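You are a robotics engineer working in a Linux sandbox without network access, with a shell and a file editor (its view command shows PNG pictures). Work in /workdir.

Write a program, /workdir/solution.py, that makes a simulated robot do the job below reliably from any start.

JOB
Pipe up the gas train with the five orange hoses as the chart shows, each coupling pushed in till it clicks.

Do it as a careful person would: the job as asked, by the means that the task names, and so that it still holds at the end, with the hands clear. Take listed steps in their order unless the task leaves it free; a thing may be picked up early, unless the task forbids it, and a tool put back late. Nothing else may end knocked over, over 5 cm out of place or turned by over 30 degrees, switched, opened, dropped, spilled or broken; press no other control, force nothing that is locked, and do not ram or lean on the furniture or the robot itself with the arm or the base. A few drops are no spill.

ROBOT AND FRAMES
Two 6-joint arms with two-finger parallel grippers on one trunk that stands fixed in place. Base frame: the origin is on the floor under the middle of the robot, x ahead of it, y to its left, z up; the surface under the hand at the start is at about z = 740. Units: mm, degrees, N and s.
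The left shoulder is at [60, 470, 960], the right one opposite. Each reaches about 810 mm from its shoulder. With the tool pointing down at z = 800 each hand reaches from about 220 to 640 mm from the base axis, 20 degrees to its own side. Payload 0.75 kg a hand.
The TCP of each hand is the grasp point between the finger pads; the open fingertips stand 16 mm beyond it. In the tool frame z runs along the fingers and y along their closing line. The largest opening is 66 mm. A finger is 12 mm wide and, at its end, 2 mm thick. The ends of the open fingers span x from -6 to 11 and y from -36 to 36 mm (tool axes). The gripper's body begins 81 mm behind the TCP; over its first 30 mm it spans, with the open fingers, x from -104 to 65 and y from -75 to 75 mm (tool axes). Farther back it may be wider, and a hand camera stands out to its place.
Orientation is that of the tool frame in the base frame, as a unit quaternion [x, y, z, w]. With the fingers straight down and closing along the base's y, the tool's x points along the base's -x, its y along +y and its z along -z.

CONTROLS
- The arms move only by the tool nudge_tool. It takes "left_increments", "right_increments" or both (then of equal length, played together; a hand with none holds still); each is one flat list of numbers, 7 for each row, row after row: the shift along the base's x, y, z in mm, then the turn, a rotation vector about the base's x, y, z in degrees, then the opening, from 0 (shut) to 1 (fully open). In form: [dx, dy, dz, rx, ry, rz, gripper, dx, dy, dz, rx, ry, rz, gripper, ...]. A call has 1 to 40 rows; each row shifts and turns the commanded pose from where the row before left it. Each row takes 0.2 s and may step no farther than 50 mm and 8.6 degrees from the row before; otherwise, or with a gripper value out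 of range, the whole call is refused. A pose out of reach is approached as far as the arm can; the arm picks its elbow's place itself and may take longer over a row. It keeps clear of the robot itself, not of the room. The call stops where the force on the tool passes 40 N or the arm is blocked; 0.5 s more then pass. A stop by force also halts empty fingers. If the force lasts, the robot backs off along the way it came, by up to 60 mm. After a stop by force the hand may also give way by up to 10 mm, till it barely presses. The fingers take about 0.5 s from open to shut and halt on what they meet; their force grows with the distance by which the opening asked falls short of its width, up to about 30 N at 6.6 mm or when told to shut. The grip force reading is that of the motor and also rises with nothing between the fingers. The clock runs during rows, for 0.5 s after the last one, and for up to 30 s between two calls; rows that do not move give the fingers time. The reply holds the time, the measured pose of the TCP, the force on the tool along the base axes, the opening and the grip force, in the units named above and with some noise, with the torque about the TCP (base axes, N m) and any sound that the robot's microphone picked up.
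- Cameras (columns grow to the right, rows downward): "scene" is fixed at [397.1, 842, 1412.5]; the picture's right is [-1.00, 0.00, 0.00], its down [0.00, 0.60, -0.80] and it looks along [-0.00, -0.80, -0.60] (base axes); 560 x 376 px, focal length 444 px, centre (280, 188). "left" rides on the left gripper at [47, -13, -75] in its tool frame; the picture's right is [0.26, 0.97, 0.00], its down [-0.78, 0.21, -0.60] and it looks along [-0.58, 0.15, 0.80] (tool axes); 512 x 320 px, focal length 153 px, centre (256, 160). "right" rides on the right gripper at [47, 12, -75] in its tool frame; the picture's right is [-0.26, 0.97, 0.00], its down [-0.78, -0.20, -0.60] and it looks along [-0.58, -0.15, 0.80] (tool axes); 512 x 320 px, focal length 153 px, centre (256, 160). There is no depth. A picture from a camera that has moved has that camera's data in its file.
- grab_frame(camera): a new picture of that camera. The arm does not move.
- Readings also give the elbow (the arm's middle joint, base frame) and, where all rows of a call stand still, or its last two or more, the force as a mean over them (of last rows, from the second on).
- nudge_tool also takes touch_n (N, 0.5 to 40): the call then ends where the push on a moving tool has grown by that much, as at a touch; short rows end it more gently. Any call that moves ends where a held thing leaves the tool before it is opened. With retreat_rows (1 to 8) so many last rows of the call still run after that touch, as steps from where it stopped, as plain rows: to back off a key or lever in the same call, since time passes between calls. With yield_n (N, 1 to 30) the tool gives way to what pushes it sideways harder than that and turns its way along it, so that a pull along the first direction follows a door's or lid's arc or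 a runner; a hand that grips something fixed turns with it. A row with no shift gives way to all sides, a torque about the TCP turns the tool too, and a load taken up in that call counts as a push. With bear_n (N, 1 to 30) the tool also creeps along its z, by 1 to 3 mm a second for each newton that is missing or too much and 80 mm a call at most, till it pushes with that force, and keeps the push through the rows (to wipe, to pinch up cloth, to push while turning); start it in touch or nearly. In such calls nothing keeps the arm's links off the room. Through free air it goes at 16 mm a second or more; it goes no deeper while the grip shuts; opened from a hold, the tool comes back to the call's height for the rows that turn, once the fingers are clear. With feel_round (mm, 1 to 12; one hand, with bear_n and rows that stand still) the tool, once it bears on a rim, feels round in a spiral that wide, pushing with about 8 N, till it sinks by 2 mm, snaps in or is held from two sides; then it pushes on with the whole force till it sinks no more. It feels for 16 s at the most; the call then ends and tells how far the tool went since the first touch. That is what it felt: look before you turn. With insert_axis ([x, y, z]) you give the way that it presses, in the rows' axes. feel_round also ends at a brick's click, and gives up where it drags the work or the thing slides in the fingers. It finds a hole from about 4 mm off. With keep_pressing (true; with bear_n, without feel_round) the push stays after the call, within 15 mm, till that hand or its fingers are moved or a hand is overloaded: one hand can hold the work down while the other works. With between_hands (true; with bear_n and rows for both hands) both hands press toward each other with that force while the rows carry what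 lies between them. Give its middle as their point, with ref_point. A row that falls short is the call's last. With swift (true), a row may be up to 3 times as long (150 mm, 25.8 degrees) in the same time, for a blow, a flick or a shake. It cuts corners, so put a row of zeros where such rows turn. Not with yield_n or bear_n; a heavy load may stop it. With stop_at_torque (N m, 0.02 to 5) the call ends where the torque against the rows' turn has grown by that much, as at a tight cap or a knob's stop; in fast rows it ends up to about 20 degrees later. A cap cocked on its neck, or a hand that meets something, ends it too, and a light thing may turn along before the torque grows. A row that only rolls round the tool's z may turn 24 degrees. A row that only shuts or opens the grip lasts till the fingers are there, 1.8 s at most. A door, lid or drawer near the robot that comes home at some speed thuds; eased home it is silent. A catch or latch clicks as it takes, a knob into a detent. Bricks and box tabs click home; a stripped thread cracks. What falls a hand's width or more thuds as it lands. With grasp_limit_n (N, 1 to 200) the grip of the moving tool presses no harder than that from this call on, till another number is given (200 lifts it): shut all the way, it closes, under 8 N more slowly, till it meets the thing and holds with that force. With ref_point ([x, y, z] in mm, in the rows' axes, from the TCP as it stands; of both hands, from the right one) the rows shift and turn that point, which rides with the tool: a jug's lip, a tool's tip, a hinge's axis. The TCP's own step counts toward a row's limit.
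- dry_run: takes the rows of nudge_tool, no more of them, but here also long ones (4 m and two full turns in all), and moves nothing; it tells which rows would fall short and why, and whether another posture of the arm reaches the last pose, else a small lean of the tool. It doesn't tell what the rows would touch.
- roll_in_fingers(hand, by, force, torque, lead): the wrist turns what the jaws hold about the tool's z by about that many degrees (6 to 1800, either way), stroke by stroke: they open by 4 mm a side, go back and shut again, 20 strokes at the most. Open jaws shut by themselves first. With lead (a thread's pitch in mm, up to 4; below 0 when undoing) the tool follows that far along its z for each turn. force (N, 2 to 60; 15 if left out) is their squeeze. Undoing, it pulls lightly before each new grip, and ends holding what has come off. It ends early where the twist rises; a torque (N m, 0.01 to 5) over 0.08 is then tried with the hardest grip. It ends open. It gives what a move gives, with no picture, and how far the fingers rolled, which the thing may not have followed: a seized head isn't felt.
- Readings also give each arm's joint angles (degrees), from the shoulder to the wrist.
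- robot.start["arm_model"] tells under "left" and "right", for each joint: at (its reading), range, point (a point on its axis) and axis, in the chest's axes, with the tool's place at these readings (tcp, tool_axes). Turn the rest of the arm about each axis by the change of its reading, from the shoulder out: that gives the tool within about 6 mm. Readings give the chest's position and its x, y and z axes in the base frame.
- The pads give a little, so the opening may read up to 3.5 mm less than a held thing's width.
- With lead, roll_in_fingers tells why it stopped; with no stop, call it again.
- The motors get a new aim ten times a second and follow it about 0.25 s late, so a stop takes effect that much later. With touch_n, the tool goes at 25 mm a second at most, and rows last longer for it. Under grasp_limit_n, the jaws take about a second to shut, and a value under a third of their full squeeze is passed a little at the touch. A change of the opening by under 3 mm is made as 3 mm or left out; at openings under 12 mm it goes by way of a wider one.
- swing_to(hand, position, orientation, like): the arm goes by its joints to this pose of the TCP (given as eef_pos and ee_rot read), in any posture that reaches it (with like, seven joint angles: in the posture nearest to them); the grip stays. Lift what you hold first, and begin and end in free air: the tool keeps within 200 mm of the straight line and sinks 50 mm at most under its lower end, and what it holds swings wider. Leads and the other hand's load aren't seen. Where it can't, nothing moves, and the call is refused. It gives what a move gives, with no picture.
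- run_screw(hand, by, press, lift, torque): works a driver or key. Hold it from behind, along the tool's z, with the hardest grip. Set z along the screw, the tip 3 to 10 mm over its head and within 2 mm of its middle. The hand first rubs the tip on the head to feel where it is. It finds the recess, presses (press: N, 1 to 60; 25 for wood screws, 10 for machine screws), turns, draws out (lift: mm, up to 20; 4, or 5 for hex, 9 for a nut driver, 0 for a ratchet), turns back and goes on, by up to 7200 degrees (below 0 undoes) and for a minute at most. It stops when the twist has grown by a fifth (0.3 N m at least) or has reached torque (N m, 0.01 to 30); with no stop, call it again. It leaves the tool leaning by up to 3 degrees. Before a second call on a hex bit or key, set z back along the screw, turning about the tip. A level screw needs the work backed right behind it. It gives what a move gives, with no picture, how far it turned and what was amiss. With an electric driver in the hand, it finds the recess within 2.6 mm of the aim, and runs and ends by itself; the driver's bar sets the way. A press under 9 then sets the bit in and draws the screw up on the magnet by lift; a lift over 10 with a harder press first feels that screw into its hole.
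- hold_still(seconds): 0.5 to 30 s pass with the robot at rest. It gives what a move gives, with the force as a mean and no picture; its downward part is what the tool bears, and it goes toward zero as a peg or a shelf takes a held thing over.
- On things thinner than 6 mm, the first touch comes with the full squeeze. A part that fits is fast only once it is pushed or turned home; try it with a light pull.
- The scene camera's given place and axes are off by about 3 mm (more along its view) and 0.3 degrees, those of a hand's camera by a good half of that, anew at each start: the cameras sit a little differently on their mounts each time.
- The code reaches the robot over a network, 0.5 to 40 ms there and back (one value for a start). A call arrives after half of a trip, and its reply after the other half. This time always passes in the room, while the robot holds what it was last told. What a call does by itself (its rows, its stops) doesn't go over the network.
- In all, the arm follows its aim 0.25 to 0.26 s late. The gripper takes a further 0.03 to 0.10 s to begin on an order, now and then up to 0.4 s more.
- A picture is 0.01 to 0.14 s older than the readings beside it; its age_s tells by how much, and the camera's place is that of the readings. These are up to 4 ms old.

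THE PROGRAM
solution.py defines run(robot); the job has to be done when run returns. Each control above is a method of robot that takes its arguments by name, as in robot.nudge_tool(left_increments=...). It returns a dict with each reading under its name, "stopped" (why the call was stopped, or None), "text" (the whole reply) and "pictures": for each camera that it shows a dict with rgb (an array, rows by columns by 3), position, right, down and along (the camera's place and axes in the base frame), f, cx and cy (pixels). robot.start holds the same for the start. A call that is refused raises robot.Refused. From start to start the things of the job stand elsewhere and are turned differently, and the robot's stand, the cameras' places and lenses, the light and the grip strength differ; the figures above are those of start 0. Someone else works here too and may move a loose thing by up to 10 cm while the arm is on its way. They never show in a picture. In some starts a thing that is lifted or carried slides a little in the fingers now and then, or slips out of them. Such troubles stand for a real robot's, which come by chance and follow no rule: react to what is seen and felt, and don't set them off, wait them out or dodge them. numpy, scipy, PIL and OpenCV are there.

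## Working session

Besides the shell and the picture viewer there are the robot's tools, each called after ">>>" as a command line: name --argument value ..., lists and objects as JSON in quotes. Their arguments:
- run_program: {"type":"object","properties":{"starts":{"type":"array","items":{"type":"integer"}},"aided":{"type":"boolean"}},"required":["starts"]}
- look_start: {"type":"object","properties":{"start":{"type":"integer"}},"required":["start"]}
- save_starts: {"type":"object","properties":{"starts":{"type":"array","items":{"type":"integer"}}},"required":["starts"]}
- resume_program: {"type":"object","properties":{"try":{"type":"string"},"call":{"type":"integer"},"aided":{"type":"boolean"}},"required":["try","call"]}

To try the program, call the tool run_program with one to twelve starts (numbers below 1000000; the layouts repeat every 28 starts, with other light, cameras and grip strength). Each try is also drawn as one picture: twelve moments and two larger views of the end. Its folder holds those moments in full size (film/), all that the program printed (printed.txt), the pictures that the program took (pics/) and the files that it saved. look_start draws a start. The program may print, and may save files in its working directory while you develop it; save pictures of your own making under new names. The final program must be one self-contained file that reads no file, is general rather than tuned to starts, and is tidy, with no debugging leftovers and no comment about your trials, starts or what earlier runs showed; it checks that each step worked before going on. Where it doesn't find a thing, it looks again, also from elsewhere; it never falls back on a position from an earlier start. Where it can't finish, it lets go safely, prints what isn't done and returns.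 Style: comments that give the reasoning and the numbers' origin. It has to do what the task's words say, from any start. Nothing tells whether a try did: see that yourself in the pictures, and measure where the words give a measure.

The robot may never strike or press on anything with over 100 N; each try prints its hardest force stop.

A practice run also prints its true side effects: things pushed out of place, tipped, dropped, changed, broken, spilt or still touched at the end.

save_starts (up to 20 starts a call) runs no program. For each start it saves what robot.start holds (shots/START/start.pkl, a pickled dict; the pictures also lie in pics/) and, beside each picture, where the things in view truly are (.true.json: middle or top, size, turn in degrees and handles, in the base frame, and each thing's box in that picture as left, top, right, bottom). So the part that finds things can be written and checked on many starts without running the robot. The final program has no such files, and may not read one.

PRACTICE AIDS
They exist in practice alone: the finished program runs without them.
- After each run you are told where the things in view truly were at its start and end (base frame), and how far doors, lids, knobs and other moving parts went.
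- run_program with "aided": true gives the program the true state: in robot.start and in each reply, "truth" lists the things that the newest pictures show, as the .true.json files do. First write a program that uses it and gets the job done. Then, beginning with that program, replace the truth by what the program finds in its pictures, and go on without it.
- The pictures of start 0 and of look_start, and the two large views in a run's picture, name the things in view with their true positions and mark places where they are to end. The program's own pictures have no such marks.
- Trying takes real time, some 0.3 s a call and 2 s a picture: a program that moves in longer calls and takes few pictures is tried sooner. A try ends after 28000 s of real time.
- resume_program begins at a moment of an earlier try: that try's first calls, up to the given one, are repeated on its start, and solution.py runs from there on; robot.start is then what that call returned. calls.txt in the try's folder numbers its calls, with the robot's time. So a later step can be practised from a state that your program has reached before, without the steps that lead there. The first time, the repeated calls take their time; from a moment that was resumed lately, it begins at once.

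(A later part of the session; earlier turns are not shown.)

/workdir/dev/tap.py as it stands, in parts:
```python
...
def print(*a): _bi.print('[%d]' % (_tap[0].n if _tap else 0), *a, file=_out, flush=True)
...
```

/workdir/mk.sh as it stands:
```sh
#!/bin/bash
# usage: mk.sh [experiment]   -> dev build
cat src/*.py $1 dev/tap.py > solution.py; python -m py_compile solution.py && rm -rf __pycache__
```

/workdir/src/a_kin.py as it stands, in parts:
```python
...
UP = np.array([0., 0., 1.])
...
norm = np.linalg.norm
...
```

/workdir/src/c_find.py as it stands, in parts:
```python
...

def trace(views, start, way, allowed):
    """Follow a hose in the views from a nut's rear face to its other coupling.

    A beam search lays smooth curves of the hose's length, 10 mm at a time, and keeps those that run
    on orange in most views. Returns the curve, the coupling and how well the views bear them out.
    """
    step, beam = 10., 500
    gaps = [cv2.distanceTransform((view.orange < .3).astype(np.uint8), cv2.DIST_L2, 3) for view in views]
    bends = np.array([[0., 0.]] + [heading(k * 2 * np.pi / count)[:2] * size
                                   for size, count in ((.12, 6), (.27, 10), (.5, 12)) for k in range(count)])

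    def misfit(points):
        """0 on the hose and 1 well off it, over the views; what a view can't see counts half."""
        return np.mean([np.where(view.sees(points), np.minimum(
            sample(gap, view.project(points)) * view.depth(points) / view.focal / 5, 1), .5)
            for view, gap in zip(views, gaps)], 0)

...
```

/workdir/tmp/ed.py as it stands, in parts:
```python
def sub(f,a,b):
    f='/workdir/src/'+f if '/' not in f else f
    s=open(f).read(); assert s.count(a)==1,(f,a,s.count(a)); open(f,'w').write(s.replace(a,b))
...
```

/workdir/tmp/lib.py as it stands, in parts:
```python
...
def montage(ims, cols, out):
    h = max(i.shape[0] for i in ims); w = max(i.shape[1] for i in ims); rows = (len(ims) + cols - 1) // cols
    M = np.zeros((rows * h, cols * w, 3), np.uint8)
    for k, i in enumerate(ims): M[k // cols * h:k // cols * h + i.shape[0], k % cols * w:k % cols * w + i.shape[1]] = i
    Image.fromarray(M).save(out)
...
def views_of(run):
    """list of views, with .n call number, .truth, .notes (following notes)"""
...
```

```bash
cd /workdir; cat src/g_plug.py src/h_job.py dev/tap.py; cat dev/e9.py; cat tmp/lib.py tmp/ed.py
```

```text
# ---------------------------------------------------------------- one coupling

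class Fitter(Body):
    """Takes a coupling, carries it to a socket and pushes it home."""

    def __init__(self, robot):
        super().__init__(robot)
        self.held = None  # the coupling in tool axes, as last seen in free air
        self.taken_at = None  # the joint angles at which the fingers shut
        self.clicked = set()

    def pick(self, coupling, grasp):
        """Take the coupling, looking again on the way: it may have been moved."""
        arm, held = self.use(grasp.side), grasp.held
        tcp, tool = forward(arm.side, grasp.q)
        self.travel(line(arm.side, grasp.q, tcp - tool[:, 2] * BACK_OFF)[-1], grip=AJAR, rest=2)
        for back, radius in ((12, 24), (0, 8), (0, 6)):
            view = self.look()
            self.calibration.place(view)
            seen = refind(coupling, view, radius)
            if seen is None and back:
                raise Trouble("the coupling is not where it was")
            coupling = seen or coupling  # close up, the fingers' shadow may hide it
            self.truth("pick", coupling) #D
            tool = holding(held, coupling.centre, coupling.axis, tool[:, 1])[1]
            if norm(arm.at(held.centre) - coupling.centre) < 2:
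                break
            if not arm.move(coupling.centre - tool[:, 2] * back, tool, held.centre, None if back else 1.5, pace=20.):
                raise Trouble("the hand was stopped while reaching")
        arm.fingers(0.)
        self.held, self.taken_at = held, arm.q
        print("   closed", arm.width) #D
        self.check_grip()

    def check_grip(self):
        if not NUT_WIDTHS[0] < self.arm.width < NUT_WIDTHS[1]:
            raise Trouble("the nut is not between the fingers")

    def see_held(self, view, free=True):
        """The coupling in tool axes as the view shows it; it may have slid or swung between the pads.
        Near the socket its edges run into the ring's, so there only a plain change is believed."""
        self.check_grip()
        tcp, tool = self.calibration.tool_pose(view)
        tries = []
        for slide, swing in ((None, 0), (0, 0), (5, 0), (-5, 0), (0, 14), (0, -14), (10, 0), (-10, 0)):
            axis = about(1, swing * DEG) @ self.held.axis
            c = Coupling(tcp + tool @ (self.held.centre + axis * (slide or 0)), tool @ axis, tool[:, 1])
            if slide is None:
                c.score = c.fit([view], (.2, .6, .5), np.array([1.5, .5, 3]) * DEG, 3) + (-1 if free else .08)
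            else:
                c.score = c.fit([view], (2, 1.5, 3), np.array([2, 4, 4]) * DEG, 6) - .03 * bool(slide or swing)
            tries.append(c)
        seen = max(tries, key=lambda c: c.score)
        found = Coupling((seen.centre - tcp) @ tool, seen.axis @ tool, np.array([0, 1., 0]))
        self.truth("held", seen) #D
        print("   held", tries.index(seen), [round(c.score, 2) for c in tries], found.centre, "slant %.1f side %.1f" % (np.arctan2(found.axis[0], found.axis[2]) / DEG, found.axis[1] / DEG)) #D
        note("held", centre=seen.centre, frame=seen.frame) #D
        if seen.score < .35:
            raise Trouble("the coupling does not show in the hand")
        if seen is not tries[0]:
            self.held = found
        return found

    def carry(self, port, trail=None, anchor=None):
        """Bring the held coupling upright over the port. trail is the azimuth in which the hose
        should hang, anchor the port that holds its other end."""
        arm, room, tcp = self.arm, self.room, self.arm.pose()[0]
        back = -self.calibration.rack()[1][:, 0]
        if not arm.move(tcp + UP * (40 if anchor else 70) + back * np.clip(room.local(tcp)[0] + 130, 0, 40), pace=25.):
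            raise Trouble("the hose is caught")
        held = self.see_held(self.look())
        q = best_seat(seats(room, arm.side, held, port), arm.q, trail)[1]
        if q is None:
            raise Trouble("the port cannot be reached with this grip")
        top, tool = room.port(port), forward(arm.side, q)[1]
        before = line(arm.side, q, top + UP * 32 + back * 65, point=held.tip)[-1]
        print("   seat az %.0f" % (azimuth_of(tool[:, 2]) / DEG), q / DEG, "from", arm.q / DEG) #D

        def strain(paths):
            """A cost for going high, or farther from the anchor than the hose allows with ease."""
            tcp = forward(arm.side, paths)[0]
            tight = np.maximum(norm(tcp - room.port(anchor) - UP * 35, axis=-1) - 270, 0) if anchor else 0
            return 3 * (tight + np.maximum(tcp[..., 2] - 1000, 0)).sum(-1)

        if trail is not None:
            # Held high and leaning, the coupling lets its hose fall over to that side.
            lean = turn(np.cross(UP, heading(trail)) * 26 * DEG)
            self.travel(line(arm.side, before, top + UP * 70 + back * 100, lean @ tool, held.tip)[-1], held, strain, pace=25., rest=3)
        self.travel(before, held, strain, pace=25., rest=2)
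        held = self.see_held(self.look())
        if not arm.move(top + UP * 10, self.upright(held), held.tip, pace=15.):
            raise Trouble("the hand was stopped near the port")

    def upright(self, held):
        """The tool axes, near the present ones, at which the held coupling points straight down."""
        tool = self.arm.pose()[1]
        return turn(np.cross(tool @ held.axis, -UP)) @ tool

    def line_up(self, port):
        """Steer the stem to 3 mm over the socket, seeing both in one picture. Returns the coupling in
        tool axes, and where the arm's readings put its tip when that is in the socket's mouth."""
        arm = self.arm
        for _ in range(6):
            view = self.look()
            tcp, tool = self.calibration.tool_pose(view)
            held = self.see_held(view, free=(tcp + tool @ self.held.tip)[2] > self.room.port(port)[2] + 6)
            miss = tcp + tool @ held.tip - self.room.port(port)
            mouth, tilt = arm.at(held.tip) - miss, norm((tool @ held.axis)[:2])
            az = azimuth_of(tool[:, 2]); print("   sight", view.pinned, np.round(view.fit, 2), "miss", miss @ about(2, az), "tilt", (tool @ held.axis @ about(2, az))[:2] / DEG, "fk-seen", arm.pose()[0] - tcp) #D
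            if norm(miss[:2]) < 2 and 1 < miss[2] < 5 and tilt < 3 * DEG:
                return held, mouth
            if not arm.poise(mouth + UP * 3, self.upright(held), held.tip):
                break
        raise Trouble("the stem could not be lined up")

    def feel_for_bore(self, held, mouth):
        """Set the stem down on the likeliest spots till it sinks in. The camera looks nearly level,
        so its aim is good to 0.6 mm across the line of sight, but only to 2 mm along it."""
        arm, tool = self.arm, self.upright(held)
        frame = about(2, azimuth_of(mouth - arm.at(self.calibration.mount(arm.side)[0])))
        spots = np.mgrid[-7:7.1:.25, -2.5:2.6:.25, 0:1].reshape(3, -1).T
        chance = np.exp(-.5 * ((spots / [2.2, .6, 1] - [.4, 0, 0])**2).sum(1))
        for _ in range(7):
            spot = mouth + frame @ spots[chance.argmax()]
            if not arm.poise(spot + UP * 2.5, tool, held.tip):
                break
            poised = (arm.at(held.tip) - mouth) @ frame #D
            arm.lower(spot - UP * 6, tool, held.tip)
            landed = (arm.at(held.tip) - mouth) @ frame
            print("   spot", spots[chance.argmax()][:2], "poised", poised, "landed", landed, arm.force @ frame) #D
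            self.check_grip()
            if landed[2] < -3:
                return True
            chance *= 1 - .95 * np.exp(-(norm((spots - landed)[:, :2], axis=1) / 1.4)**4)
            arm.move(arm.at(held.tip) + UP * 3, tool, held.tip, pace=6., learn=0)
        return False

    def push(self, port, point, tool, forces):
        """Push a point of the tool down, harder step by step, till the latch clicks."""
        arm, start = self.arm, self.arm.at(point)
        for force in forces:
            arm.lower(np.r_[start[:2], arm.at(point)[2]], tool, point, force)
            frame = about(2, azimuth_of(tool[:, 2])); print("   push %.0f" % force, (arm.at(point) - start) @ frame, arm.force @ frame, arm.heard) #D
            if "snap" in arm.heard or "click" in arm.heard:
                self.clicked.add(port)
                break
            if arm.stopped or norm(arm.force) > 34 or (start - arm.at(point))[2] > 8:
                break  # a call would be stopped at 40 N; past the latch's 4 mm, the fingers are sliding
        arm.lower(arm.at(point), arm.pose()[1], point, pace=15., rest=1)

    def sink(self, held, mouth):
        """Slide the stem down to the latch, 9 mm in. Tilted by 5 degrees it wedges sooner; the tilt
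        toward the camera does not show, so the hand rocks that way to find upright."""
        arm, tool = self.arm, self.upright(held)
        for rock in (0, 4, -4, 8, -8):
            rocked = turn(level(tool[:, 1]) * rock * DEG) @ tool
            arm.lower(np.r_[arm.at(held.tip)[:2], mouth[2] - 12], rocked, held.tip)
            frame = about(2, azimuth_of(tool[:, 2])); print("   sink", rock, (arm.at(held.tip) - mouth) @ frame, arm.force @ frame) #D
            if (mouth - arm.at(held.tip))[2] > 8.2:
                return rocked
        return tool

    def push_from_behind(self, port):
        """Shut on the sleeve and push on the nut's rear face, which takes no friction."""
        arm, view, top = self.arm, self.look(), self.room.port(port)
        gap = standing([view], top)[1]
        tcp, tool = self.calibration.tool_pose(view)
        ahead, offset, tool = level(tool[:, 2]), arm.pose()[0] - tcp, arm.pose()[1]
        arm.poise(top + offset + UP * (2 * NUT_HALF + gap + 2.5) + ahead * 3, tool, CORNER)
        arm.fingers(0.)
        print("   behind", gap, arm.width) #D
        if 4 < arm.width < NUT_WIDTHS[0]:
            self.push(port, CORNER - (ahead * 3 + UP * 28) @ tool, tool, np.arange(8, 31, 2.5))

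    def let_go(self):
        """Open and draw back from a socket, level at first so as to leave the coupling alone."""
        arm = self.arm
        tcp, tool = arm.pose()
        arm.fingers(LOOSE)
        self.held = None
        arm.move(tcp - level(tool[:, 2]) * 35 + UP * 8, pace=15.)
        arm.move(arm.pose()[0] - level(tool[:, 2]) * 30 - self.calibration.rack()[1][:, 0] * 30 + UP * 15, pace=25.)

    def plug(self, move, anchor=None):
        self.pick(move.coupling, move.grasp)
        self.room.hose = self.room.hose[:0]
        self.carry(move.port, move.trail, anchor)
        for _ in range(3):
            held, mouth = self.line_up(move.port)
            if self.feel_for_bore(held, mouth):
                break
            self.arm.move(mouth + UP * 10, None, held.tip, pace=10.)
        else:
            raise Trouble("the socket's bore was not found")
        self.room.plugged.add(move.port)
        self.arm.heard = ""
        tool = self.sink(held, mouth)
        self.truth("sunk", Coupling(self.room.port(move.port) + UP * 15, -UP)) if self.look() else 0 #D
        # The pads' friction carries about two thirds of their squeeze.
        self.push(move.port, held.tip, tool, np.linspace(.18, .54, 6) * self.arm.squeeze)
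        if move.port not in self.clicked:
            self.arm.fingers(LOOSE)
            self.push_from_behind(move.port)
        self.let_go()

    def put_down(self):
        """After trouble: lay what is still held where it was taken, open and draw back."""
        arm = self.arm
        if self.held is not None and arm.width > 2 and norm(arm.pose()[0] - forward(arm.side, self.taken_at)[0]) > 15:
            tcp, tool = forward(arm.side, self.taken_at)
            arm.move(arm.pose()[0] + UP * 15, pace=15.)
            path = self.room.route(arm.side, arm.q, line(arm.side, self.taken_at, tcp + UP * 50)[-1], arm.width, self.held)
            if path is not None and arm.go(path, pace=25.):
                arm.move(tcp + UP * 8, tool, pace=15., touch_n=12)
        if arm.grip < 1:
            arm.fingers(AJAR)
            tcp, tool = arm.pose()
            arm.move(tcp - tool[:, 2] * BACK_OFF + UP * 10, pace=20.)
        self.held = None


# ---------------------------------------------------------------- the job

PAIRS = [("NITROGEN OUT", "TRAP IN"), ("TRAP OUT", "WASHER IN"), ("WASHER OUT", "DRYER IN"),
         ("DRYER OUT", "FLASK IN"), ("FLASK OUT", "BUBBLER IN")]


class Job(Fitter):
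    """Decides what comes next. A hose is finished before another is begun, so that there is never
    a doubt which loose coupling belongs to it."""

    def __init__(self, robot):
        super().__init__(robot)
        self.failed_at = []  # where couplings lay when a move with them went wrong
        self.setbacks = 0

    def on_bench(self, points):
        """Where a loose coupling can be: not on the stand, the chart or a socket."""
        x, y, z = np.moveaxis(self.room.local(points), -1, 0)
        seated = (abs(x) < 15) & (z > SOCKET_TOP - 10)
        return (points[..., 0] > PLATFORM_EDGE) & (x < CHART_GAP) & (abs(y) < 620) & (z < 960) & ~seated

    def survey(self, again):
        """Views of the table from above, two by each hand; from other places if it is not the first try."""
        views, shift = [], self.room.random.uniform(-50, 50, 3) * [.6, 1, .6] * again
        for side in sorted(self.arms, key=lambda side: side != self.arm.side):
            s = OUTWARD[side]
            views += self.looks_from([([330, s * 170, 1050] + shift, 0, 0), ([370, s * 200, 1040] + shift, 0, 18)], [side])
        return views

    def first_end(self, pairs):
        """Find the loose hoses and choose the move that begins the next one."""
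        views = self.survey(self.setbacks > 0)
        couplings = [c for c in find_couplings(views, self.on_bench) if c.score > .35]
        for c in couplings:
            c.trouble = awkwardness(c, couplings, views) + 2 * sum(norm(c.centre - at) < 20 for at in self.failed_at)
        print("found", [(c.centre.round().tolist(), round(c.score, 2), round(c.trouble, 1)) for c in couplings]) #D
        move = Planner(self.room).begin(couplings, pairs)
        if move.grasp is None:
            raise Trouble("no loose coupling is seen within reach")
        return move

    def free_end(self, anchor, port):
        """Follow the hose that hangs from anchor to its loose end, and choose how to take that."""
        room, top = self.room, self.room.port(anchor)
        middle = room.hose[len(room.hose) // 2] if len(room.hose) else top
        x, y, t = top[0], middle[1], np.sign(middle[1] - top[1] + .1)
        shift = room.random.uniform(-40, 40, 3) * (self.setbacks > 0)
        views = []
        for stations in ([([x - 230, y - t * 150, 960], t * 40, 40), ([x - 240, y, 1060], 0, 25), ([x - 230, y + t * 100, 1000], -t * 25, 35)],
                         [([x - 170, y + t * 220, 1060], -t * 50, 20), ([x - 130, y, 1130], 0, 0), ([x - 170, y - t * 260, 1060], t * 50, 20)]):
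            views += self.looks_from([(place + shift, azimuth, pitch) for place, azimuth, pitch in stations]) + [self.scene()]
            curve, end, quality = trace(views, top + UP * 2 * NUT_HALF, UP, lambda points: points[..., 2] < 2000)
            print("traced q %.2f score %.2f" % (quality, end.score), len(views), end.centre, end.axis, "dist %.0f az %.0f" % (norm((end.centre - top)[:2]), azimuth_of(end.centre - top) / DEG)) #D
            note("traced", curve=curve, count=len(views), top=top) #D
            self.truth("end", end) #D
            if quality > .6 and end.score > .35:
                break
        else:
            raise Trouble("the hose's loose end was not found")
        room.hose = curve
        move = Planner(room).move(end, port)
        if move.grasp is None:
            raise Trouble("the hose's loose end is out of reach")
        return move

    def step(self, pairs):
        """Plug in one more coupling."""
        begun = [pair for pair in pairs if self.room.plugged & set(pair)]
        anchor = None
        if begun:
            anchor, port = sorted(begun[0], key=lambda port: port not in self.room.plugged)
            move = self.free_end(anchor, port)
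        else:
            move = self.first_end(pairs)
        print("MOVE", move.port, move.grasp.side, "cost %.1f" % move.cost, move.coupling.centre, move.coupling.axis, move.trail and round(move.trail / DEG), move.grasp.q / DEG) #D
        self.failed_at.append(move.coupling.centre)
        self.plug(move, anchor)
        self.failed_at.pop()
        view = self.look() #D
        print("SEATED", move.port, move.port in self.clicked, standing([view], self.room.port(move.port))) #D
        if anchor is None:
            self.room.hose = hanging(self.room.port(move.port), move.trail)[0]

    def pipe_up(self):
        self.calibrate()
        while self.setbacks < 4:
            pairs = [pair for pair in PAIRS if not self.room.plugged >= set(pair)]
            if not pairs:
                return
            try:
                self.step(pairs)
                self.setbacks = 0
            except Trouble as trouble:
                print("Looking again:", trouble)
                self.setbacks += 1
                self.put_down()


def run(robot):
    job = Job(robot)
    try:
        job.pipe_up()
        job.park()
    except (Trouble, robot.Refused) as trouble:
        print("Stopped:", trouble)
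    for port in PORTS:
        if port not in job.clicked:
            print("Not done:", port)


import pickle as _pk, time as _tm, traceback as _tb, builtins as _bi, copy as _cp
np.set_printoptions(precision=1, suppress=True, linewidth=190, legacy='1.25')
LOG = []; _out = open('out.txt', 'w'); _tap = []; _job = []
def print(*a): _bi.print('[%d]' % (_tap[0].n if _tap else 0), *a, file=_out, flush=True)
def note(tag, **kw): LOG.append(dict(note=tag, **kw))
def _plain(o):
    if isinstance(o, Coupling): return ('Coupling', dict(o.__dict__))
    return o
def snapshot():
    if not _job: return None
    j = _job[0]; skip = ('robot', 'calibration', 'room', 'arms', 'arm')
    return _cp.deepcopy(dict(job={k: _plain(v) for k, v in j.__dict__.items() if k not in skip}, side=j.arm.side, cal=j.calibration.__dict__,
        room={k: v for k, v in j.room.__dict__.items() if k not in skip}, arms={s: {k: v for k, v in a.__dict__.items() if k not in skip} for s, a in j.arms.items()}))
def restore(robot, S):
    start = robot.start; robot.start = _pk.load(open('/workdir/shots/0/start.pkl', 'rb'))
    j = Job(robot); robot.start = start
    for k, v in S['job'].items():
        if isinstance(v, tuple) and v[:1] == ('Coupling',): c = Coupling(UP, UP); c.__dict__.update(v[1]); v = c
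        setattr(j, k, v)
    j.calibration.__dict__.update(S['cal']); j.room.__dict__.update(S['room'])
    for s, a in j.arms.items(): a.__dict__.update(S['arms'][s])
    j.arm = j.arms[S['side']]
    return j
def resumed(robot, run, n):
    L = _pk.load(open('/workdir/runs/%s/log.pkl' % run, 'rb')); robot.n = n
    return restore(robot, [l for l in L if l.get('n') == n + 1][0]['before'])
class Tap:
    def __init__(s, robot):
        s._r = robot; s.start = robot.start; s.Refused = robot.Refused; s.n = 0; s.truth = robot.start.get('truth'); _tap.append(s); s.time = 0
    def __getattr__(s, name):
        f = getattr(s._r, name)
        def call(**kw):
            t = _tm.time(); before = snapshot()
            try: r = f(**kw)
            except s.Refused as e: print('REFUSED', name, e); raise
            s.n += 1
            keep = {k: v for k, v in r.items() if k != 'pictures'}
            if r.get('pictures'):
                keep['pictures'] = {c: {**{k: v for k, v in p.items() if k != 'rgb'}, 'png': cv2.imencode('.png', p['rgb'])[1]} for c, p in r['pictures'].items()}
                s.truth = r.get('truth')
            s.time = r.get('time', s.time)
            LOG.append(dict(call=name, kw=kw, r=keep, n=s.n, real=_tm.time() - t, before=before)); s.last = r
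            return r
        return call
def _truth(self, tag, c):
    T = [t for t in (_tap[0].truth or []) if t['name'] == 'hose coupling']
    if T:
        t = min(T, key=lambda t: norm(t['centre'] - c.centre))
        print('      true', tag, t['centre'], 'seen-true', c.centre - t['centre'], 'tilt true', t['tilt'], 'seen %.0f' % (np.arccos(abs(c.axis[2])) / DEG))
Body.truth = _truth
_init = Job.__init__
def _hook(self, robot): _init(self, robot); _job[:] = [self]
Job.__init__ = _hook
_run = run
def run(robot):
    t = _tm.time(); tap = Tap(robot)
    try: _run(tap)
    except Exception: print(_tb.format_exc()); _bi.print(_tb.format_exc()[-300:])
    finally:
        _pk.dump(LOG, open('log.pkl', 'wb')); _bi.print('real %.0f s, %d calls' % (_tm.time() - t, tap.n))

def presses(arm, forces, point, **options):
    J = jacobian(arm.side, arm.q, arm.at(point))[:3]; aims = []
    for force in forces:
        torque = J.T @ force / 1000
        aims.append(arm.read + torque / STIFFNESS + arm.lead(arm.read, 0 * torque))
    return arm.send(aims, **options)

def run(robot):
    t = robot.start['time']
    run_, n, port = [c for c in [('015_start0', 281, 'WASHER OUT'), ('015_start0', 444, 'NITROGEN OUT'), ('015_start1', 312, 'DRYER OUT')]
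                     if abs([l for l in _pk.load(open('/workdir/runs/%s/log.pkl' % c[0], 'rb')) if l.get('n') == c[1]][0]['r']['time'] - t) < 5][0]
    job = resumed(robot, run_, n); arm = job.arm; top = job.room.port(port)
    def peek(tag):
        view = job.look(); T = min([t for t in robot.truth if t['name'] == 'hose coupling'], key=lambda t: norm(t['centre'] - top))
        print(tag, T['centre'], T['tilt'], T['yaw'], standing([view], top), 'tcp', arm.pose()[0] - top, arm.width); return view
    peek('pushed 9'); point = job.held.tip; p0 = arm.at(point); arm.heard = ''
    F = about(2, azimuth_of(arm.pose()[1][:, 2]))
    for down, stir in ((5, 4), (5, 6), (6, 8), (9, 6), (12, 6), (14, 6), (16, 6), (18, 6)):
        for a, b in ((1, 0), (-1, 0), (0, 1), (0, -1), (0, 0)):
            presses(arm, [F @ [a * stir, b * stir, -down]], point, rest=2)
            print('   down', down, 'stir', a * stir, b * stir, (arm.at(point) - p0) @ F, arm.force @ F, arm.heard)
            if arm.heard: break
        peek('')
        if arm.heard or arm.stopped or norm(arm.force) > 34: break
    arm.press(np.zeros(3), point); job.let_go(); peek('end')
import pickle, glob, sys, os, time, json
from PIL import Image
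for _f in sorted(glob.glob('/workdir/src/*.py')): exec(compile(open(_f).read(), _f, 'exec'))
np.set_printoptions(precision=2, suppress=True, linewidth=190)
def loadlog(run):
    L = pickle.load(open(glob.glob(f'/workdir/runs/{run}/**/log.pkl', recursive=True)[0], 'rb'))
    return L
def pic(entry):
    c, p = next(iter(entry['r']['pictures'].items())); p = dict(p); p['rgb'] = cv2.imdecode(p['png'], 1); return c, p
def montage(ims, cols, out):
    h = max(i.shape[0] for i in ims); w = max(i.shape[1] for i in ims); rows = (len(ims) + cols - 1) // cols
    M = np.zeros((rows * h, cols * w, 3), np.uint8)
    for k, i in enumerate(ims): M[k // cols * h:k // cols * h + i.shape[0], k % cols * w:k % cols * w + i.shape[1]] = i
    Image.fromarray(M).save(out)
def dots(view, P, s=2, col=(0, 255, 0), im=None, r=1):
    if im is None: im = cv2.resize(view.image.astype(np.uint8), None, fx=s, fy=s, interpolation=cv2.INTER_CUBIC)
    for p in view.project(np.atleast_2d(P)) * s:
        if abs(p).max() < 5000: cv2.circle(im, (int(p[0]), int(p[1])), r, col, -1)
    return im
def calibrated(run):
    L=loadlog(run);rk=[l for l in L if l.get('note')=='rack'][0];last=None
    st=pickle.load(open('/workdir/shots/%s/start.pkl'%(int(run.split('start')[1])%28),'rb'))
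    C=Calibration(st);C.begin(rk['o'],rk['R']);V=[]
    for l in L:
        if l.get('call')=='grab_frame':
            c,p=pic(l);v=View(p);q=np.array(last[c+'_joint angles'])[[0,1,3,4,5,6]]*DEG*JOINT_SIGN[c]
            C.adopt(v,c,q,last[c+'_grip_width']);C.update(v);V.append(v)
        elif 'call' in l: last=l['r']
    for v in V: C.place(v)
    return C,V
def true_couplings(s):
    T={}
    for f in glob.glob(f'/workdir/shots/{s}/pics/*.true.json'):
        for t in json.load(open(f))['things']:
            if t['name']=='hose coupling': T[tuple(t['centre'])]=t
    return list(T.values())
def views_of(run):
    """list of views, with .n call number, .truth, .notes (following notes)"""
    V=[];L=loadlog(run)
    for l in L:
        if l.get('call')=='grab_frame':
            c,p=pic(l);v=View(p);v.n=l['n'];v.cam=c;v.truth=l['r'].get('truth');v.notes=[];v.rack=None;V.append(v)
        elif l.get('note')=='view':
            v.eye,v.axes,v.pinned,v.clear,v.rack=l['eye'],l['axes'],l['pinned'],l['clear'].astype(np.float32),l['rack']
        elif 'note' in l and V: v.notes.append(l)
    return V
def show(run,ns,cols=3,s=1):
    L={l['n']:l for l in loadlog(run) if l.get('call')=='grab_frame'}
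    ns=[n for n in L if ns[0]<=n<=ns[1]] if isinstance(ns,tuple) else list(L)[ns:] if isinstance(ns,int) else ns
    ims=[]
    for n in ns:
        im=cv2.resize(pic(L[n])[1]['rgb'],None,fx=s,fy=s,interpolation=cv2.INTER_CUBIC);cv2.putText(im,str(n),(5,im.shape[0]-8),0,.6,(0,255,0),2);ims.append(im)
    montage(ims,cols,'/workdir/tmp/a.png')
def sub(f,a,b):
    f='/workdir/src/'+f if '/' not in f else f
    s=open(f).read(); assert s.count(a)==1,(f,a,s.count(a)); open(f,'w').write(s.replace(a,b))
def between(f,a,b,new):
    """replace from the start of a up to (not including) b; b=None: to the end"""
    f='/workdir/src/'+f if '/' not in f else f
    s=open(f).read(); assert s.count(a)==1,(f,a,s.count(a)); i=s.index(a); j=len(s) if b is None else s.index(b,i+1)
    open(f,'w').write(s[:i]+new+s[j:])
```

```bash
cd /workdir; ls runs | tail -20; cat tmp/tr.py; grep -E "traced|true end" runs/01[5-8]_start*/out.txt | head -60
```

```text
008_start0
009_start0
010_start0
011_start0
012_start0
012_start13
012_start8
013_start0
013_start13
013_start22
013_start8
014_start0
014_start22
015_start0
015_start1
015_start2
015_start3
016_start0
017_start0
018_start1
exec(open('/workdir/tmp/lib.py').read())
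ims=[]
for run in sys.argv[1:]:
    V=views_of(run)
    for i,v in enumerate(V):
        for n in v.notes:
            if n['note']=='hang':
                j=next(k for k in range(i+1,len(V)) if any(m['note']=='hang end' for m in V[k].notes));vs=V[i+1:j+1]
                t=time.time();curve,end,q=trace(vs,n['top']+UP*21.8,UP,lambda p:p[...,2]<860)
                T=[t_ for t_ in vs[-1].truth if t_['name']=='hose coupling'];k=min(T,key=lambda t_:norm(t_['centre']-end.centre))
                print(run,n['port'],len(curve),'q %.2f s %.2f'%(q,end.score),end.centre,end.axis,end.centre-k['centre'],k['tilt'],'%.1fs'%(time.time()-t))
                for w in (vs[1],vs[-2],vs[-1]): ims.append(dots(w,curve,1,r=1)[:320,:512])
montage(ims,3,'tmp/a.png')
runs/015_start0/out.txt:[78] traced q 0.94 score 0.70 4 [453.7 254.  764.4] [-0.3  0.3 -0.9] dist 197 az 120
runs/015_start0/out.txt:[78]       true end [453.0, 263.0, 765.0] seen-true [ 0.7 -9.  -0.6] tilt true 24 seen 24
runs/015_start0/out.txt:[240] traced q 0.80 score 0.60 4 [464.4 187.7 765.1] [-0.2  0.3 -0.9] dist 193 az 117
runs/015_start0/out.txt:[240]       true end [466.0, 195.0, 763.0] seen-true [-1.6 -7.3  2.1] tilt true 20 seen 19
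runs/015_start0/out.txt:[349] traced q 0.85 score 0.66 4 [455.7 -45.5 764.9] [-0.2 -0.3 -0.9] dist 200 az -119
runs/015_start0/out.txt:[349]       true end [461.0, -38.0, 763.0] seen-true [-5.3 -7.5  1.9] tilt true 20 seen 19
runs/015_start0/out.txt:[362] traced q 0.81 score 0.62 4 [455.2 -46.6 766.3] [-0.4 -0.3 -0.9] dist 201 az -119
runs/015_start0/out.txt:[362]       true end [461.0, -38.0, 763.0] seen-true [-5.8 -8.6  3.3] tilt true 20 seen 29
runs/015_start0/out.txt:[375] traced q 0.86 score 0.60 4 [455.6 -46.6 764.4] [-0.2 -0.3 -0.9] dist 201 az -119
runs/015_start0/out.txt:[375]       true end [461.0, -38.0, 763.0] seen-true [-5.4 -8.6  1.4] tilt true 20 seen 18
runs/015_start0/out.txt:[387] traced q 0.82 score 0.57 4 [455.7 -46.3 764.3] [-0.2 -0.3 -0.9] dist 200 az -119
runs/015_start0/out.txt:[387]       true end [461.0, -38.0, 763.0] seen-true [-5.3 -8.3  1.3] tilt true 20 seen 19
runs/015_start1/out.txt:[76] traced q 0.73 score 0.53 4 [420.3 -10.8 762.6] [-0.2 -0.3 -0.9] dist 202 az -129
runs/015_start1/out.txt:[76]       true end [427.0, -15.0, 763.0] seen-true [-6.7  4.2 -0.4] tilt true 20 seen 21
runs/015_start1/out.txt:[330] traced q 0.89 score 0.75 4 [ 438.  -172.7  762. ] [-0.1 -0.2 -1. ] dist 195 az -125
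runs/015_start1/out.txt:[330]       true end [443.0, -178.0, 763.0] seen-true [-5.   5.3 -1. ] tilt true 16 seen 15
runs/015_start2/out.txt:[83] traced q 0.68 score 0.42 4 [439.4 104.2 764.5] [-0.2 -0.3 -1. ] dist 196 az -126
runs/015_start2/out.txt:[83]       true end [435.0, 99.0, 763.0] seen-true [4.4 5.2 1.5] tilt true 20 seen 18
runs/015_start2/out.txt:[193] traced q 0.51 score 0.49 4 [507.7 226.6 762.4] [-0.   0.3 -0.9] dist 204 az 104
runs/015_start2/out.txt:[193]       true end [505.0, 222.0, 763.0] seen-true [ 2.7  4.6 -0.6] tilt true 21 seen 20
runs/015_start2/out.txt:[199] traced q 0.48 score 0.45 7 [ 430.2 -188.9 1153.8] [-0.4 -0.7  0.6] dist 253 az -120
runs/015_start2/out.txt:[199]       true end [555.0, 25.0, 877.0] seen-true [-124.8 -213.9  276.8] tilt true 0 seen 53
runs/015_start2/out.txt:[207] traced q 0.44 score 0.43 4 [509.8 227.6 760.9] [-0.   0.3 -0.9] dist 204 az 104
runs/015_start2/out.txt:[207]       true end [505.0, 222.0, 763.0] seen-true [ 4.8  5.6 -2.1] tilt true 21 seen 20
runs/015_start2/out.txt:[213] traced q 0.40 score 0.36 7 [507.  226.1 763.2] [-0.1  0.3 -0.9] dist 204 az 104
runs/015_start2/out.txt:[213]       true end [505.0, 222.0, 763.0] seen-true [2.  4.1 0.2] tilt true 21 seen 20
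runs/015_start2/out.txt:[221] traced q 0.50 score 0.16 4 [588.4 259.1 836. ] [0.7 0.6 0.2] dist 232 az 82
runs/015_start2/out.txt:[221]       true end [555.0, 255.0, 877.0] seen-true [ 33.4   4.1 -41. ] tilt true 1 seen 77
runs/015_start2/out.txt:[227] traced q 0.52 score 0.54 7 [505.9 226.5 763.9] [-0.1  0.3 -0.9] dist 204 az 105
runs/015_start2/out.txt:[227]       true end [505.0, 222.0, 763.0] seen-true [0.9 4.5 0.9] tilt true 21 seen 19
runs/015_start2/out.txt:[235] traced q 0.41 score 0.09 4 [597.3 273.6 816.7] [0.8 0.5 0.1] dist 248 az 81
runs/015_start2/out.txt:[235]       true end [555.0, 255.0, 877.0] seen-true [ 42.3  18.6 -60.3] tilt true 1 seen 84
runs/015_start2/out.txt:[241] traced q 0.41 score 0.12 7 [616.5 140.7 741.8] [-0.1  0.3 -1. ] dist 127 az 62
runs/015_start2/out.txt:[241]       true end [505.0, 222.0, 763.0] seen-true [111.5 -81.3 -21.2] tilt true 21 seen 17
runs/015_start3/out.txt:[75] traced q 0.56 score 0.56 4 [ 405.3 -112.9  766.7] [-0.3 -0.2 -0.9] dist 197 az -120
runs/015_start3/out.txt:[75]       true end [409.0, -111.0, 767.0] seen-true [-3.7 -1.9 -0.3] tilt true 23 seen 21
runs/015_start3/out.txt:[81] traced q 0.52 score 0.50 7 [ 405.6 -112.8  766.4] [-0.3 -0.2 -0.9] dist 197 az -119
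runs/015_start3/out.txt:[81]       true end [409.0, -111.0, 767.0] seen-true [-3.4 -1.8 -0.6] tilt true 23 seen 20
runs/015_start3/out.txt:[89] traced q 0.47 score 0.45 4 [ 405.6 -112.6  766.6] [-0.3 -0.2 -0.9] dist 197 az -120
runs/015_start3/out.txt:[89]       true end [409.0, -111.0, 767.0] seen-true [-3.4 -1.6 -0.4] tilt true 23 seen 21
runs/015_start3/out.txt:[95] traced q 0.46 score 0.44 7 [ 405.6 -112.7  766.6] [-0.3 -0.2 -0.9] dist 197 az -120
runs/015_start3/out.txt:[95]       true end [409.0, -111.0, 767.0] seen-true [-3.4 -1.7 -0.4] tilt true 23 seen 22
runs/015_start3/out.txt:[103] traced q 0.48 score 0.47 4 [ 405.2 -112.7  766.8] [-0.3 -0.2 -0.9] dist 197 az -120
runs/015_start3/out.txt:[103]       true end [409.0, -111.0, 767.0] seen-true [-3.8 -1.7 -0.2] tilt true 23 seen 22
runs/015_start3/out.txt:[109] traced q 0.48 score 0.45 7 [ 405.2 -112.7  766.7] [-0.3 -0.2 -0.9] dist 197 az -120
runs/015_start3/out.txt:[109]       true end [409.0, -111.0, 767.0] seen-true [-3.8 -1.7 -0.3] tilt true 23 seen 22
runs/015_start3/out.txt:[117] traced q 0.53 score 0.56 4 [ 405.2 -112.6  766. ] [-0.3 -0.2 -0.9] dist 197 az -120
runs/015_start3/out.txt:[117]       true end [409.0, -111.0, 767.0] seen-true [-3.8 -1.6 -1. ] tilt true 23 seen 22
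runs/015_start3/out.txt:[123] traced q 0.51 score 0.48 7 [ 405.3 -112.5  766. ] [-0.3 -0.2 -0.9] dist 197 az -120
runs/015_start3/out.txt:[123]       true end [409.0, -111.0, 767.0] seen-true [-3.7 -1.5 -1. ] tilt true 23 seen 21
```

```bash
cd /workdir; cat > tmp/tr.py <<'E'
exec(open('/workdir/tmp/lib.py').read())
def cases(run):
    V=views_of(run); out=[]
    for i,v in enumerate(V):
        for n in v.notes:
            if n['note']=='traced': out.append((run,v.n,V[i+1-n['count']:i+1],n['top']))
    return out
E
cat > tmp/t1.py <<'E'
exec(open('/workdir/tmp/tr.py').read())
ims=[]
for run,n0 in (('015_start2',193),('015_start3',75)):
    for r,n,vs,top in cases(run):
        if n==n0:
            for v in (vs[0],vs[1],vs[3]):
                im=v.image/255
                sm=cv2.GaussianBlur(im,(0,0),.6)
                lg=np.log(sm+.06)
                ch=np.dstack([lg[...,0]-lg[...,1],lg[...,1]-lg[...,2]])
                bg=np.dstack([cv2.medianBlur(np.clip(ch[...,k]*60+128,0,255).astype(np.uint8),15).astype(np.float32) for k in range(2)]); bg=(bg-128)/60
                d=ch-bg
                thin=np.minimum(d[...,0]*1.5,d[...,1]*1.2)
                a=v.image.astype(np.uint8)[:320,:512]
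                b=np.dstack([np.clip(thin*600,0,255),v.orange*255,v.orange*0]).astype(np.uint8)[:320,:512]
                ims+=[a,b]
montage(ims,4,'tmp/a.png')
E
python tmp/t1.py
```

```text
(no output)
```

View /workdir/tmp/a.png

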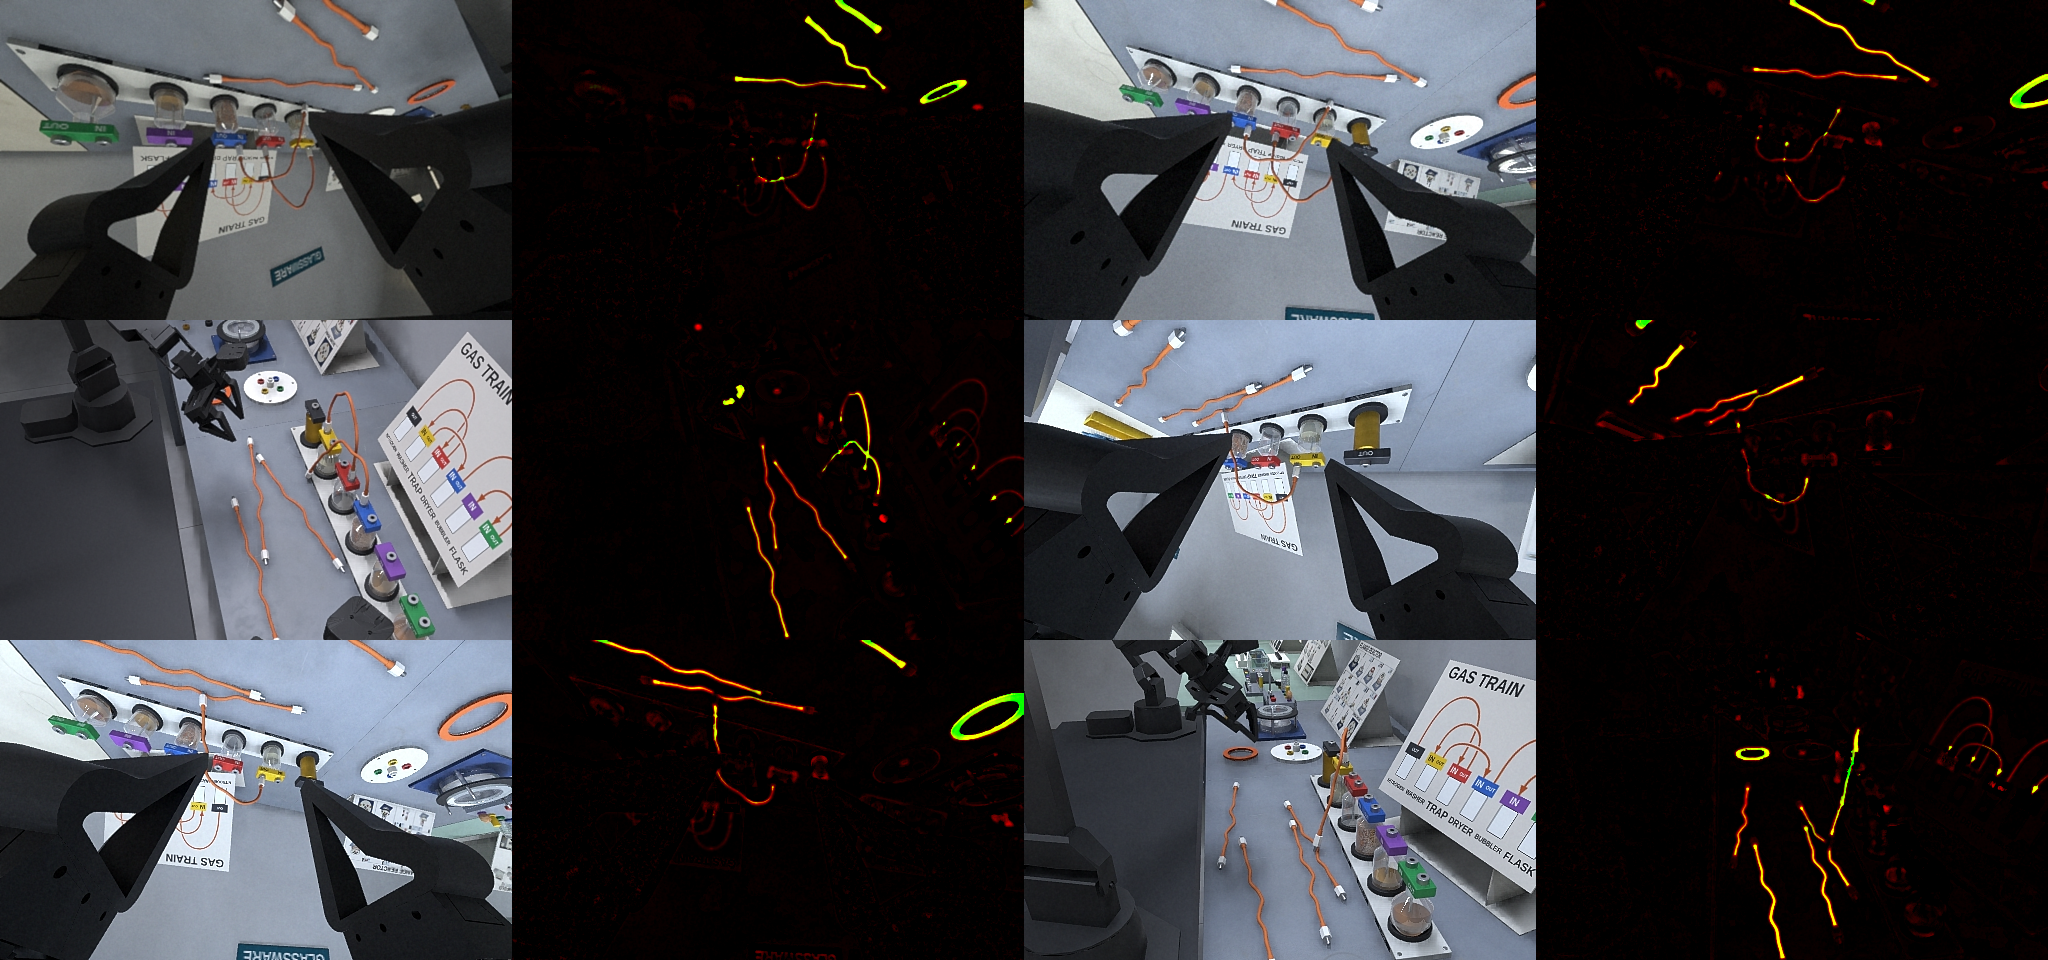

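```bash
cd /workdir; cat > tmp/e.py <<'E'
exec(open('/workdir/tmp/ed.py').read())
sub('c_find.py','''def trace(views, start, way, allowed):''','''def hose_gaps(view):
    """Each pixel's distance from a hose. Far off, a hose is two pixels wide and loses its colour,
    but it is still more orange than what lies around it."""
    light = np.log(cv2.GaussianBlur(view.image, (0, 0), .6) + 15)
    warmth = np.clip((light[..., :2] - light[..., 1:]) * [1.5, 1.2] * 60 + 128, 0, 255)
    around = np.dstack([cv2.medianBlur(warmth[..., k].astype(np.uint8), 15) for k in range(2)])
    thin = ((warmth - around).min(2) > 6.5) & (view.value > .15)
    return cv2.distanceTransform((~thin & (view.orange < .3)).astype(np.uint8), cv2.DIST_L2, 3)


def trace(views, start, way, allowed):''')
sub('c_find.py','''    gaps = [cv2.distanceTransform((view.orange < .3).astype(np.uint8), cv2.DIST_L2, 3) for view in views]
''','''    gaps = [hose_gaps(view) for view in views]
''')
E
python tmp/e.py; cat > tmp/t2.py <<'E'
exec(open('/workdir/tmp/tr.py').read())
ims=[]
for run in sys.argv[1:]:
    for r,n,vs,top in cases(run):
        t=time.time();curve,end,q=trace(vs,top+UP*21.8,UP,lambda p:p[...,2]<2000)
        T=[t_ for v in vs for t_ in v.truth if t_['name']=='hose coupling'];k=min(T,key=lambda t_:norm(t_['centre']-end.centre))
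        print(run,n,len(vs),len(curve),'q %.2f s %.2f'%(q,end.score),end.centre,end.axis,end.centre-k['centre'],k['tilt'],'%.1fs'%(time.time()-t))
E
python tmp/t2.py 015_start0 015_start1 015_start2 015_start3
```

```text
015_start0 78 4 35 q 0.98 s 0.77 [453.7  254.11 764.23] [-0.27  0.29 -0.92] [ 0.7  -8.89 -0.77] 24 0.7s
015_start0 240 4 35 q 0.87 s 0.63 [464.19 190.8  768.42] [-0.25  0.37 -0.9 ] [-1.81 -4.2   5.42] 20 0.7s
015_start0 349 4 35 q 0.95 s 0.62 [450.75 -45.03 769.33] [-0.56 -0.24 -0.79] [-10.25  -7.03   6.33] 20 0.7s
015_start0 362 4 35 q 0.94 s 0.59 [455.8  -46.38 764.07] [-0.18 -0.27 -0.95] [-5.2  -8.38  1.07] 20 0.7s
015_start0 375 4 35 q 0.93 s 0.63 [455.03 -47.9  768.63] [-0.23 -0.39 -0.89] [-5.97 -9.9   5.63] 20 0.7s
015_start0 387 4 36 q 0.94 s 0.60 [455.71 -46.64 764.43] [-0.15 -0.27 -0.95] [-5.29 -8.64  1.43] 20 0.7s
015_start1 76 4 36 q 0.86 s 0.47 [420.25 -10.79 762.45] [-0.25 -0.27 -0.93] [-6.75  4.21 -0.55] 20 0.7s
015_start1 330 4 36 q 0.94 s 0.69 [ 434.78 -174.98  763.27] [-0.29 -0.39 -0.88] [-8.22  3.02  0.27] 16 0.7s
015_start2 83 4 36 q 0.91 s 0.41 [439.36 104.28 764.61] [-0.19 -0.25 -0.95] [4.36 5.28 1.61] 20 0.7s
015_start2 193 4 35 q 0.90 s 0.45 [507.09 226.33 763.04] [-0.05  0.33 -0.94] [2.09 4.33 0.04] 21 0.7s
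015_start2 199 7 35 q 0.77 s 0.33 [505.19 226.42 768.76] [-0.15  0.44 -0.89] [0.19 4.42 5.76] 21 1.0s
015_start2 207 4 36 q 0.83 s 0.44 [509.06 227.76 763.62] [ 0.1   0.42 -0.9 ] [4.06 5.76 0.62] 21 0.6s
015_start2 213 7 36 q 0.76 s 0.34 [507.07 226.15 763.03] [-0.05  0.34 -0.94] [2.07 4.15 0.03] 21 1.0s
015_start2 221 4 35 q 0.75 s 0.17 [585.98 254.48 839.02] [0.74 0.66 0.17] [ 30.98  -0.52 -37.98] 1 0.7s
015_start2 227 7 35 q 0.79 s 0.52 [505.12 226.97 764.62] [-0.09  0.36 -0.93] [0.12 4.97 1.62] 21 1.0s
015_start2 235 4 35 q 0.82 s 0.54 [506.57 226.69 762.88] [-0.1   0.34 -0.94] [ 1.57  4.69 -0.12] 21 0.7s
015_start2 241 7 35 q 0.70 s 0.38 [506.43 226.56 762.92] [-0.07  0.3  -0.95] [ 1.43  4.56 -0.08] 21 1.0s
015_start3 75 4 35 q 0.92 s 0.46 [ 405.22 -112.94  766.81] [-0.28 -0.22 -0.93] [-3.78 -1.94 -0.19] 23 0.7s
015_start3 81 7 35 q 0.88 s 0.48 [ 405.61 -112.83  766.57] [-0.29 -0.2  -0.93] [-3.39 -1.83 -0.43] 23 1.0s
015_start3 89 4 35 q 0.91 s 0.43 [ 405.49 -112.77  767.2 ] [-0.32 -0.25 -0.91] [-3.51 -1.77  0.2 ] 23 0.7s
015_start3 95 7 35 q 0.88 s 0.43 [ 405.54 -112.75  766.64] [-0.31 -0.23 -0.92] [-3.46 -1.75 -0.36] 23 1.0s
015_start3 103 4 35 q 0.84 s 0.43 [ 405.05 -112.89  766.85] [-0.32 -0.23 -0.92] [-3.95 -1.89 -0.15] 23 0.7s
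015_start3 109 7 36 q 0.85 s 0.45 [ 405.24 -112.79  766.64] [-0.31 -0.23 -0.92] [-3.76 -1.79 -0.36] 23 1.0s
015_start3 117 4 35 q 0.92 s 0.44 [ 404.81 -113.62  767.01] [-0.35 -0.3  -0.89] [-4.19 -2.62  0.01] 23 0.7s
015_start3 123 7 36 q 0.88 s 0.49 [ 405.17 -112.54  766.07] [-0.3  -0.21 -0.93] [-3.83 -1.54 -0.93] 23 1.0s
```

```bash
cd /workdir; cat > tmp/e.py <<'E'
exec(open('/workdir/tmp/ed.py').read())
sub('h_job.py','if quality > .6 and end.score > .35:','if quality > .72 and end.score > .3:')
E
python tmp/e.py; ./mk.sh; cat > tmp/g.sh <<'E'
#!/bin/bash
# g.sh RUN : compact story of every start
for d in /workdir/runs/$1_start*; do echo "== $(basename $d)"; grep -E "${2:-MOVE|SEATED|Looking|Stopped|STOP|Trace|Error|REFUSED|Not done}" $d/out.txt | cut -c1-${3:-150}; done
E
chmod +x tmp/g.sh
```

```text
(no output)
```

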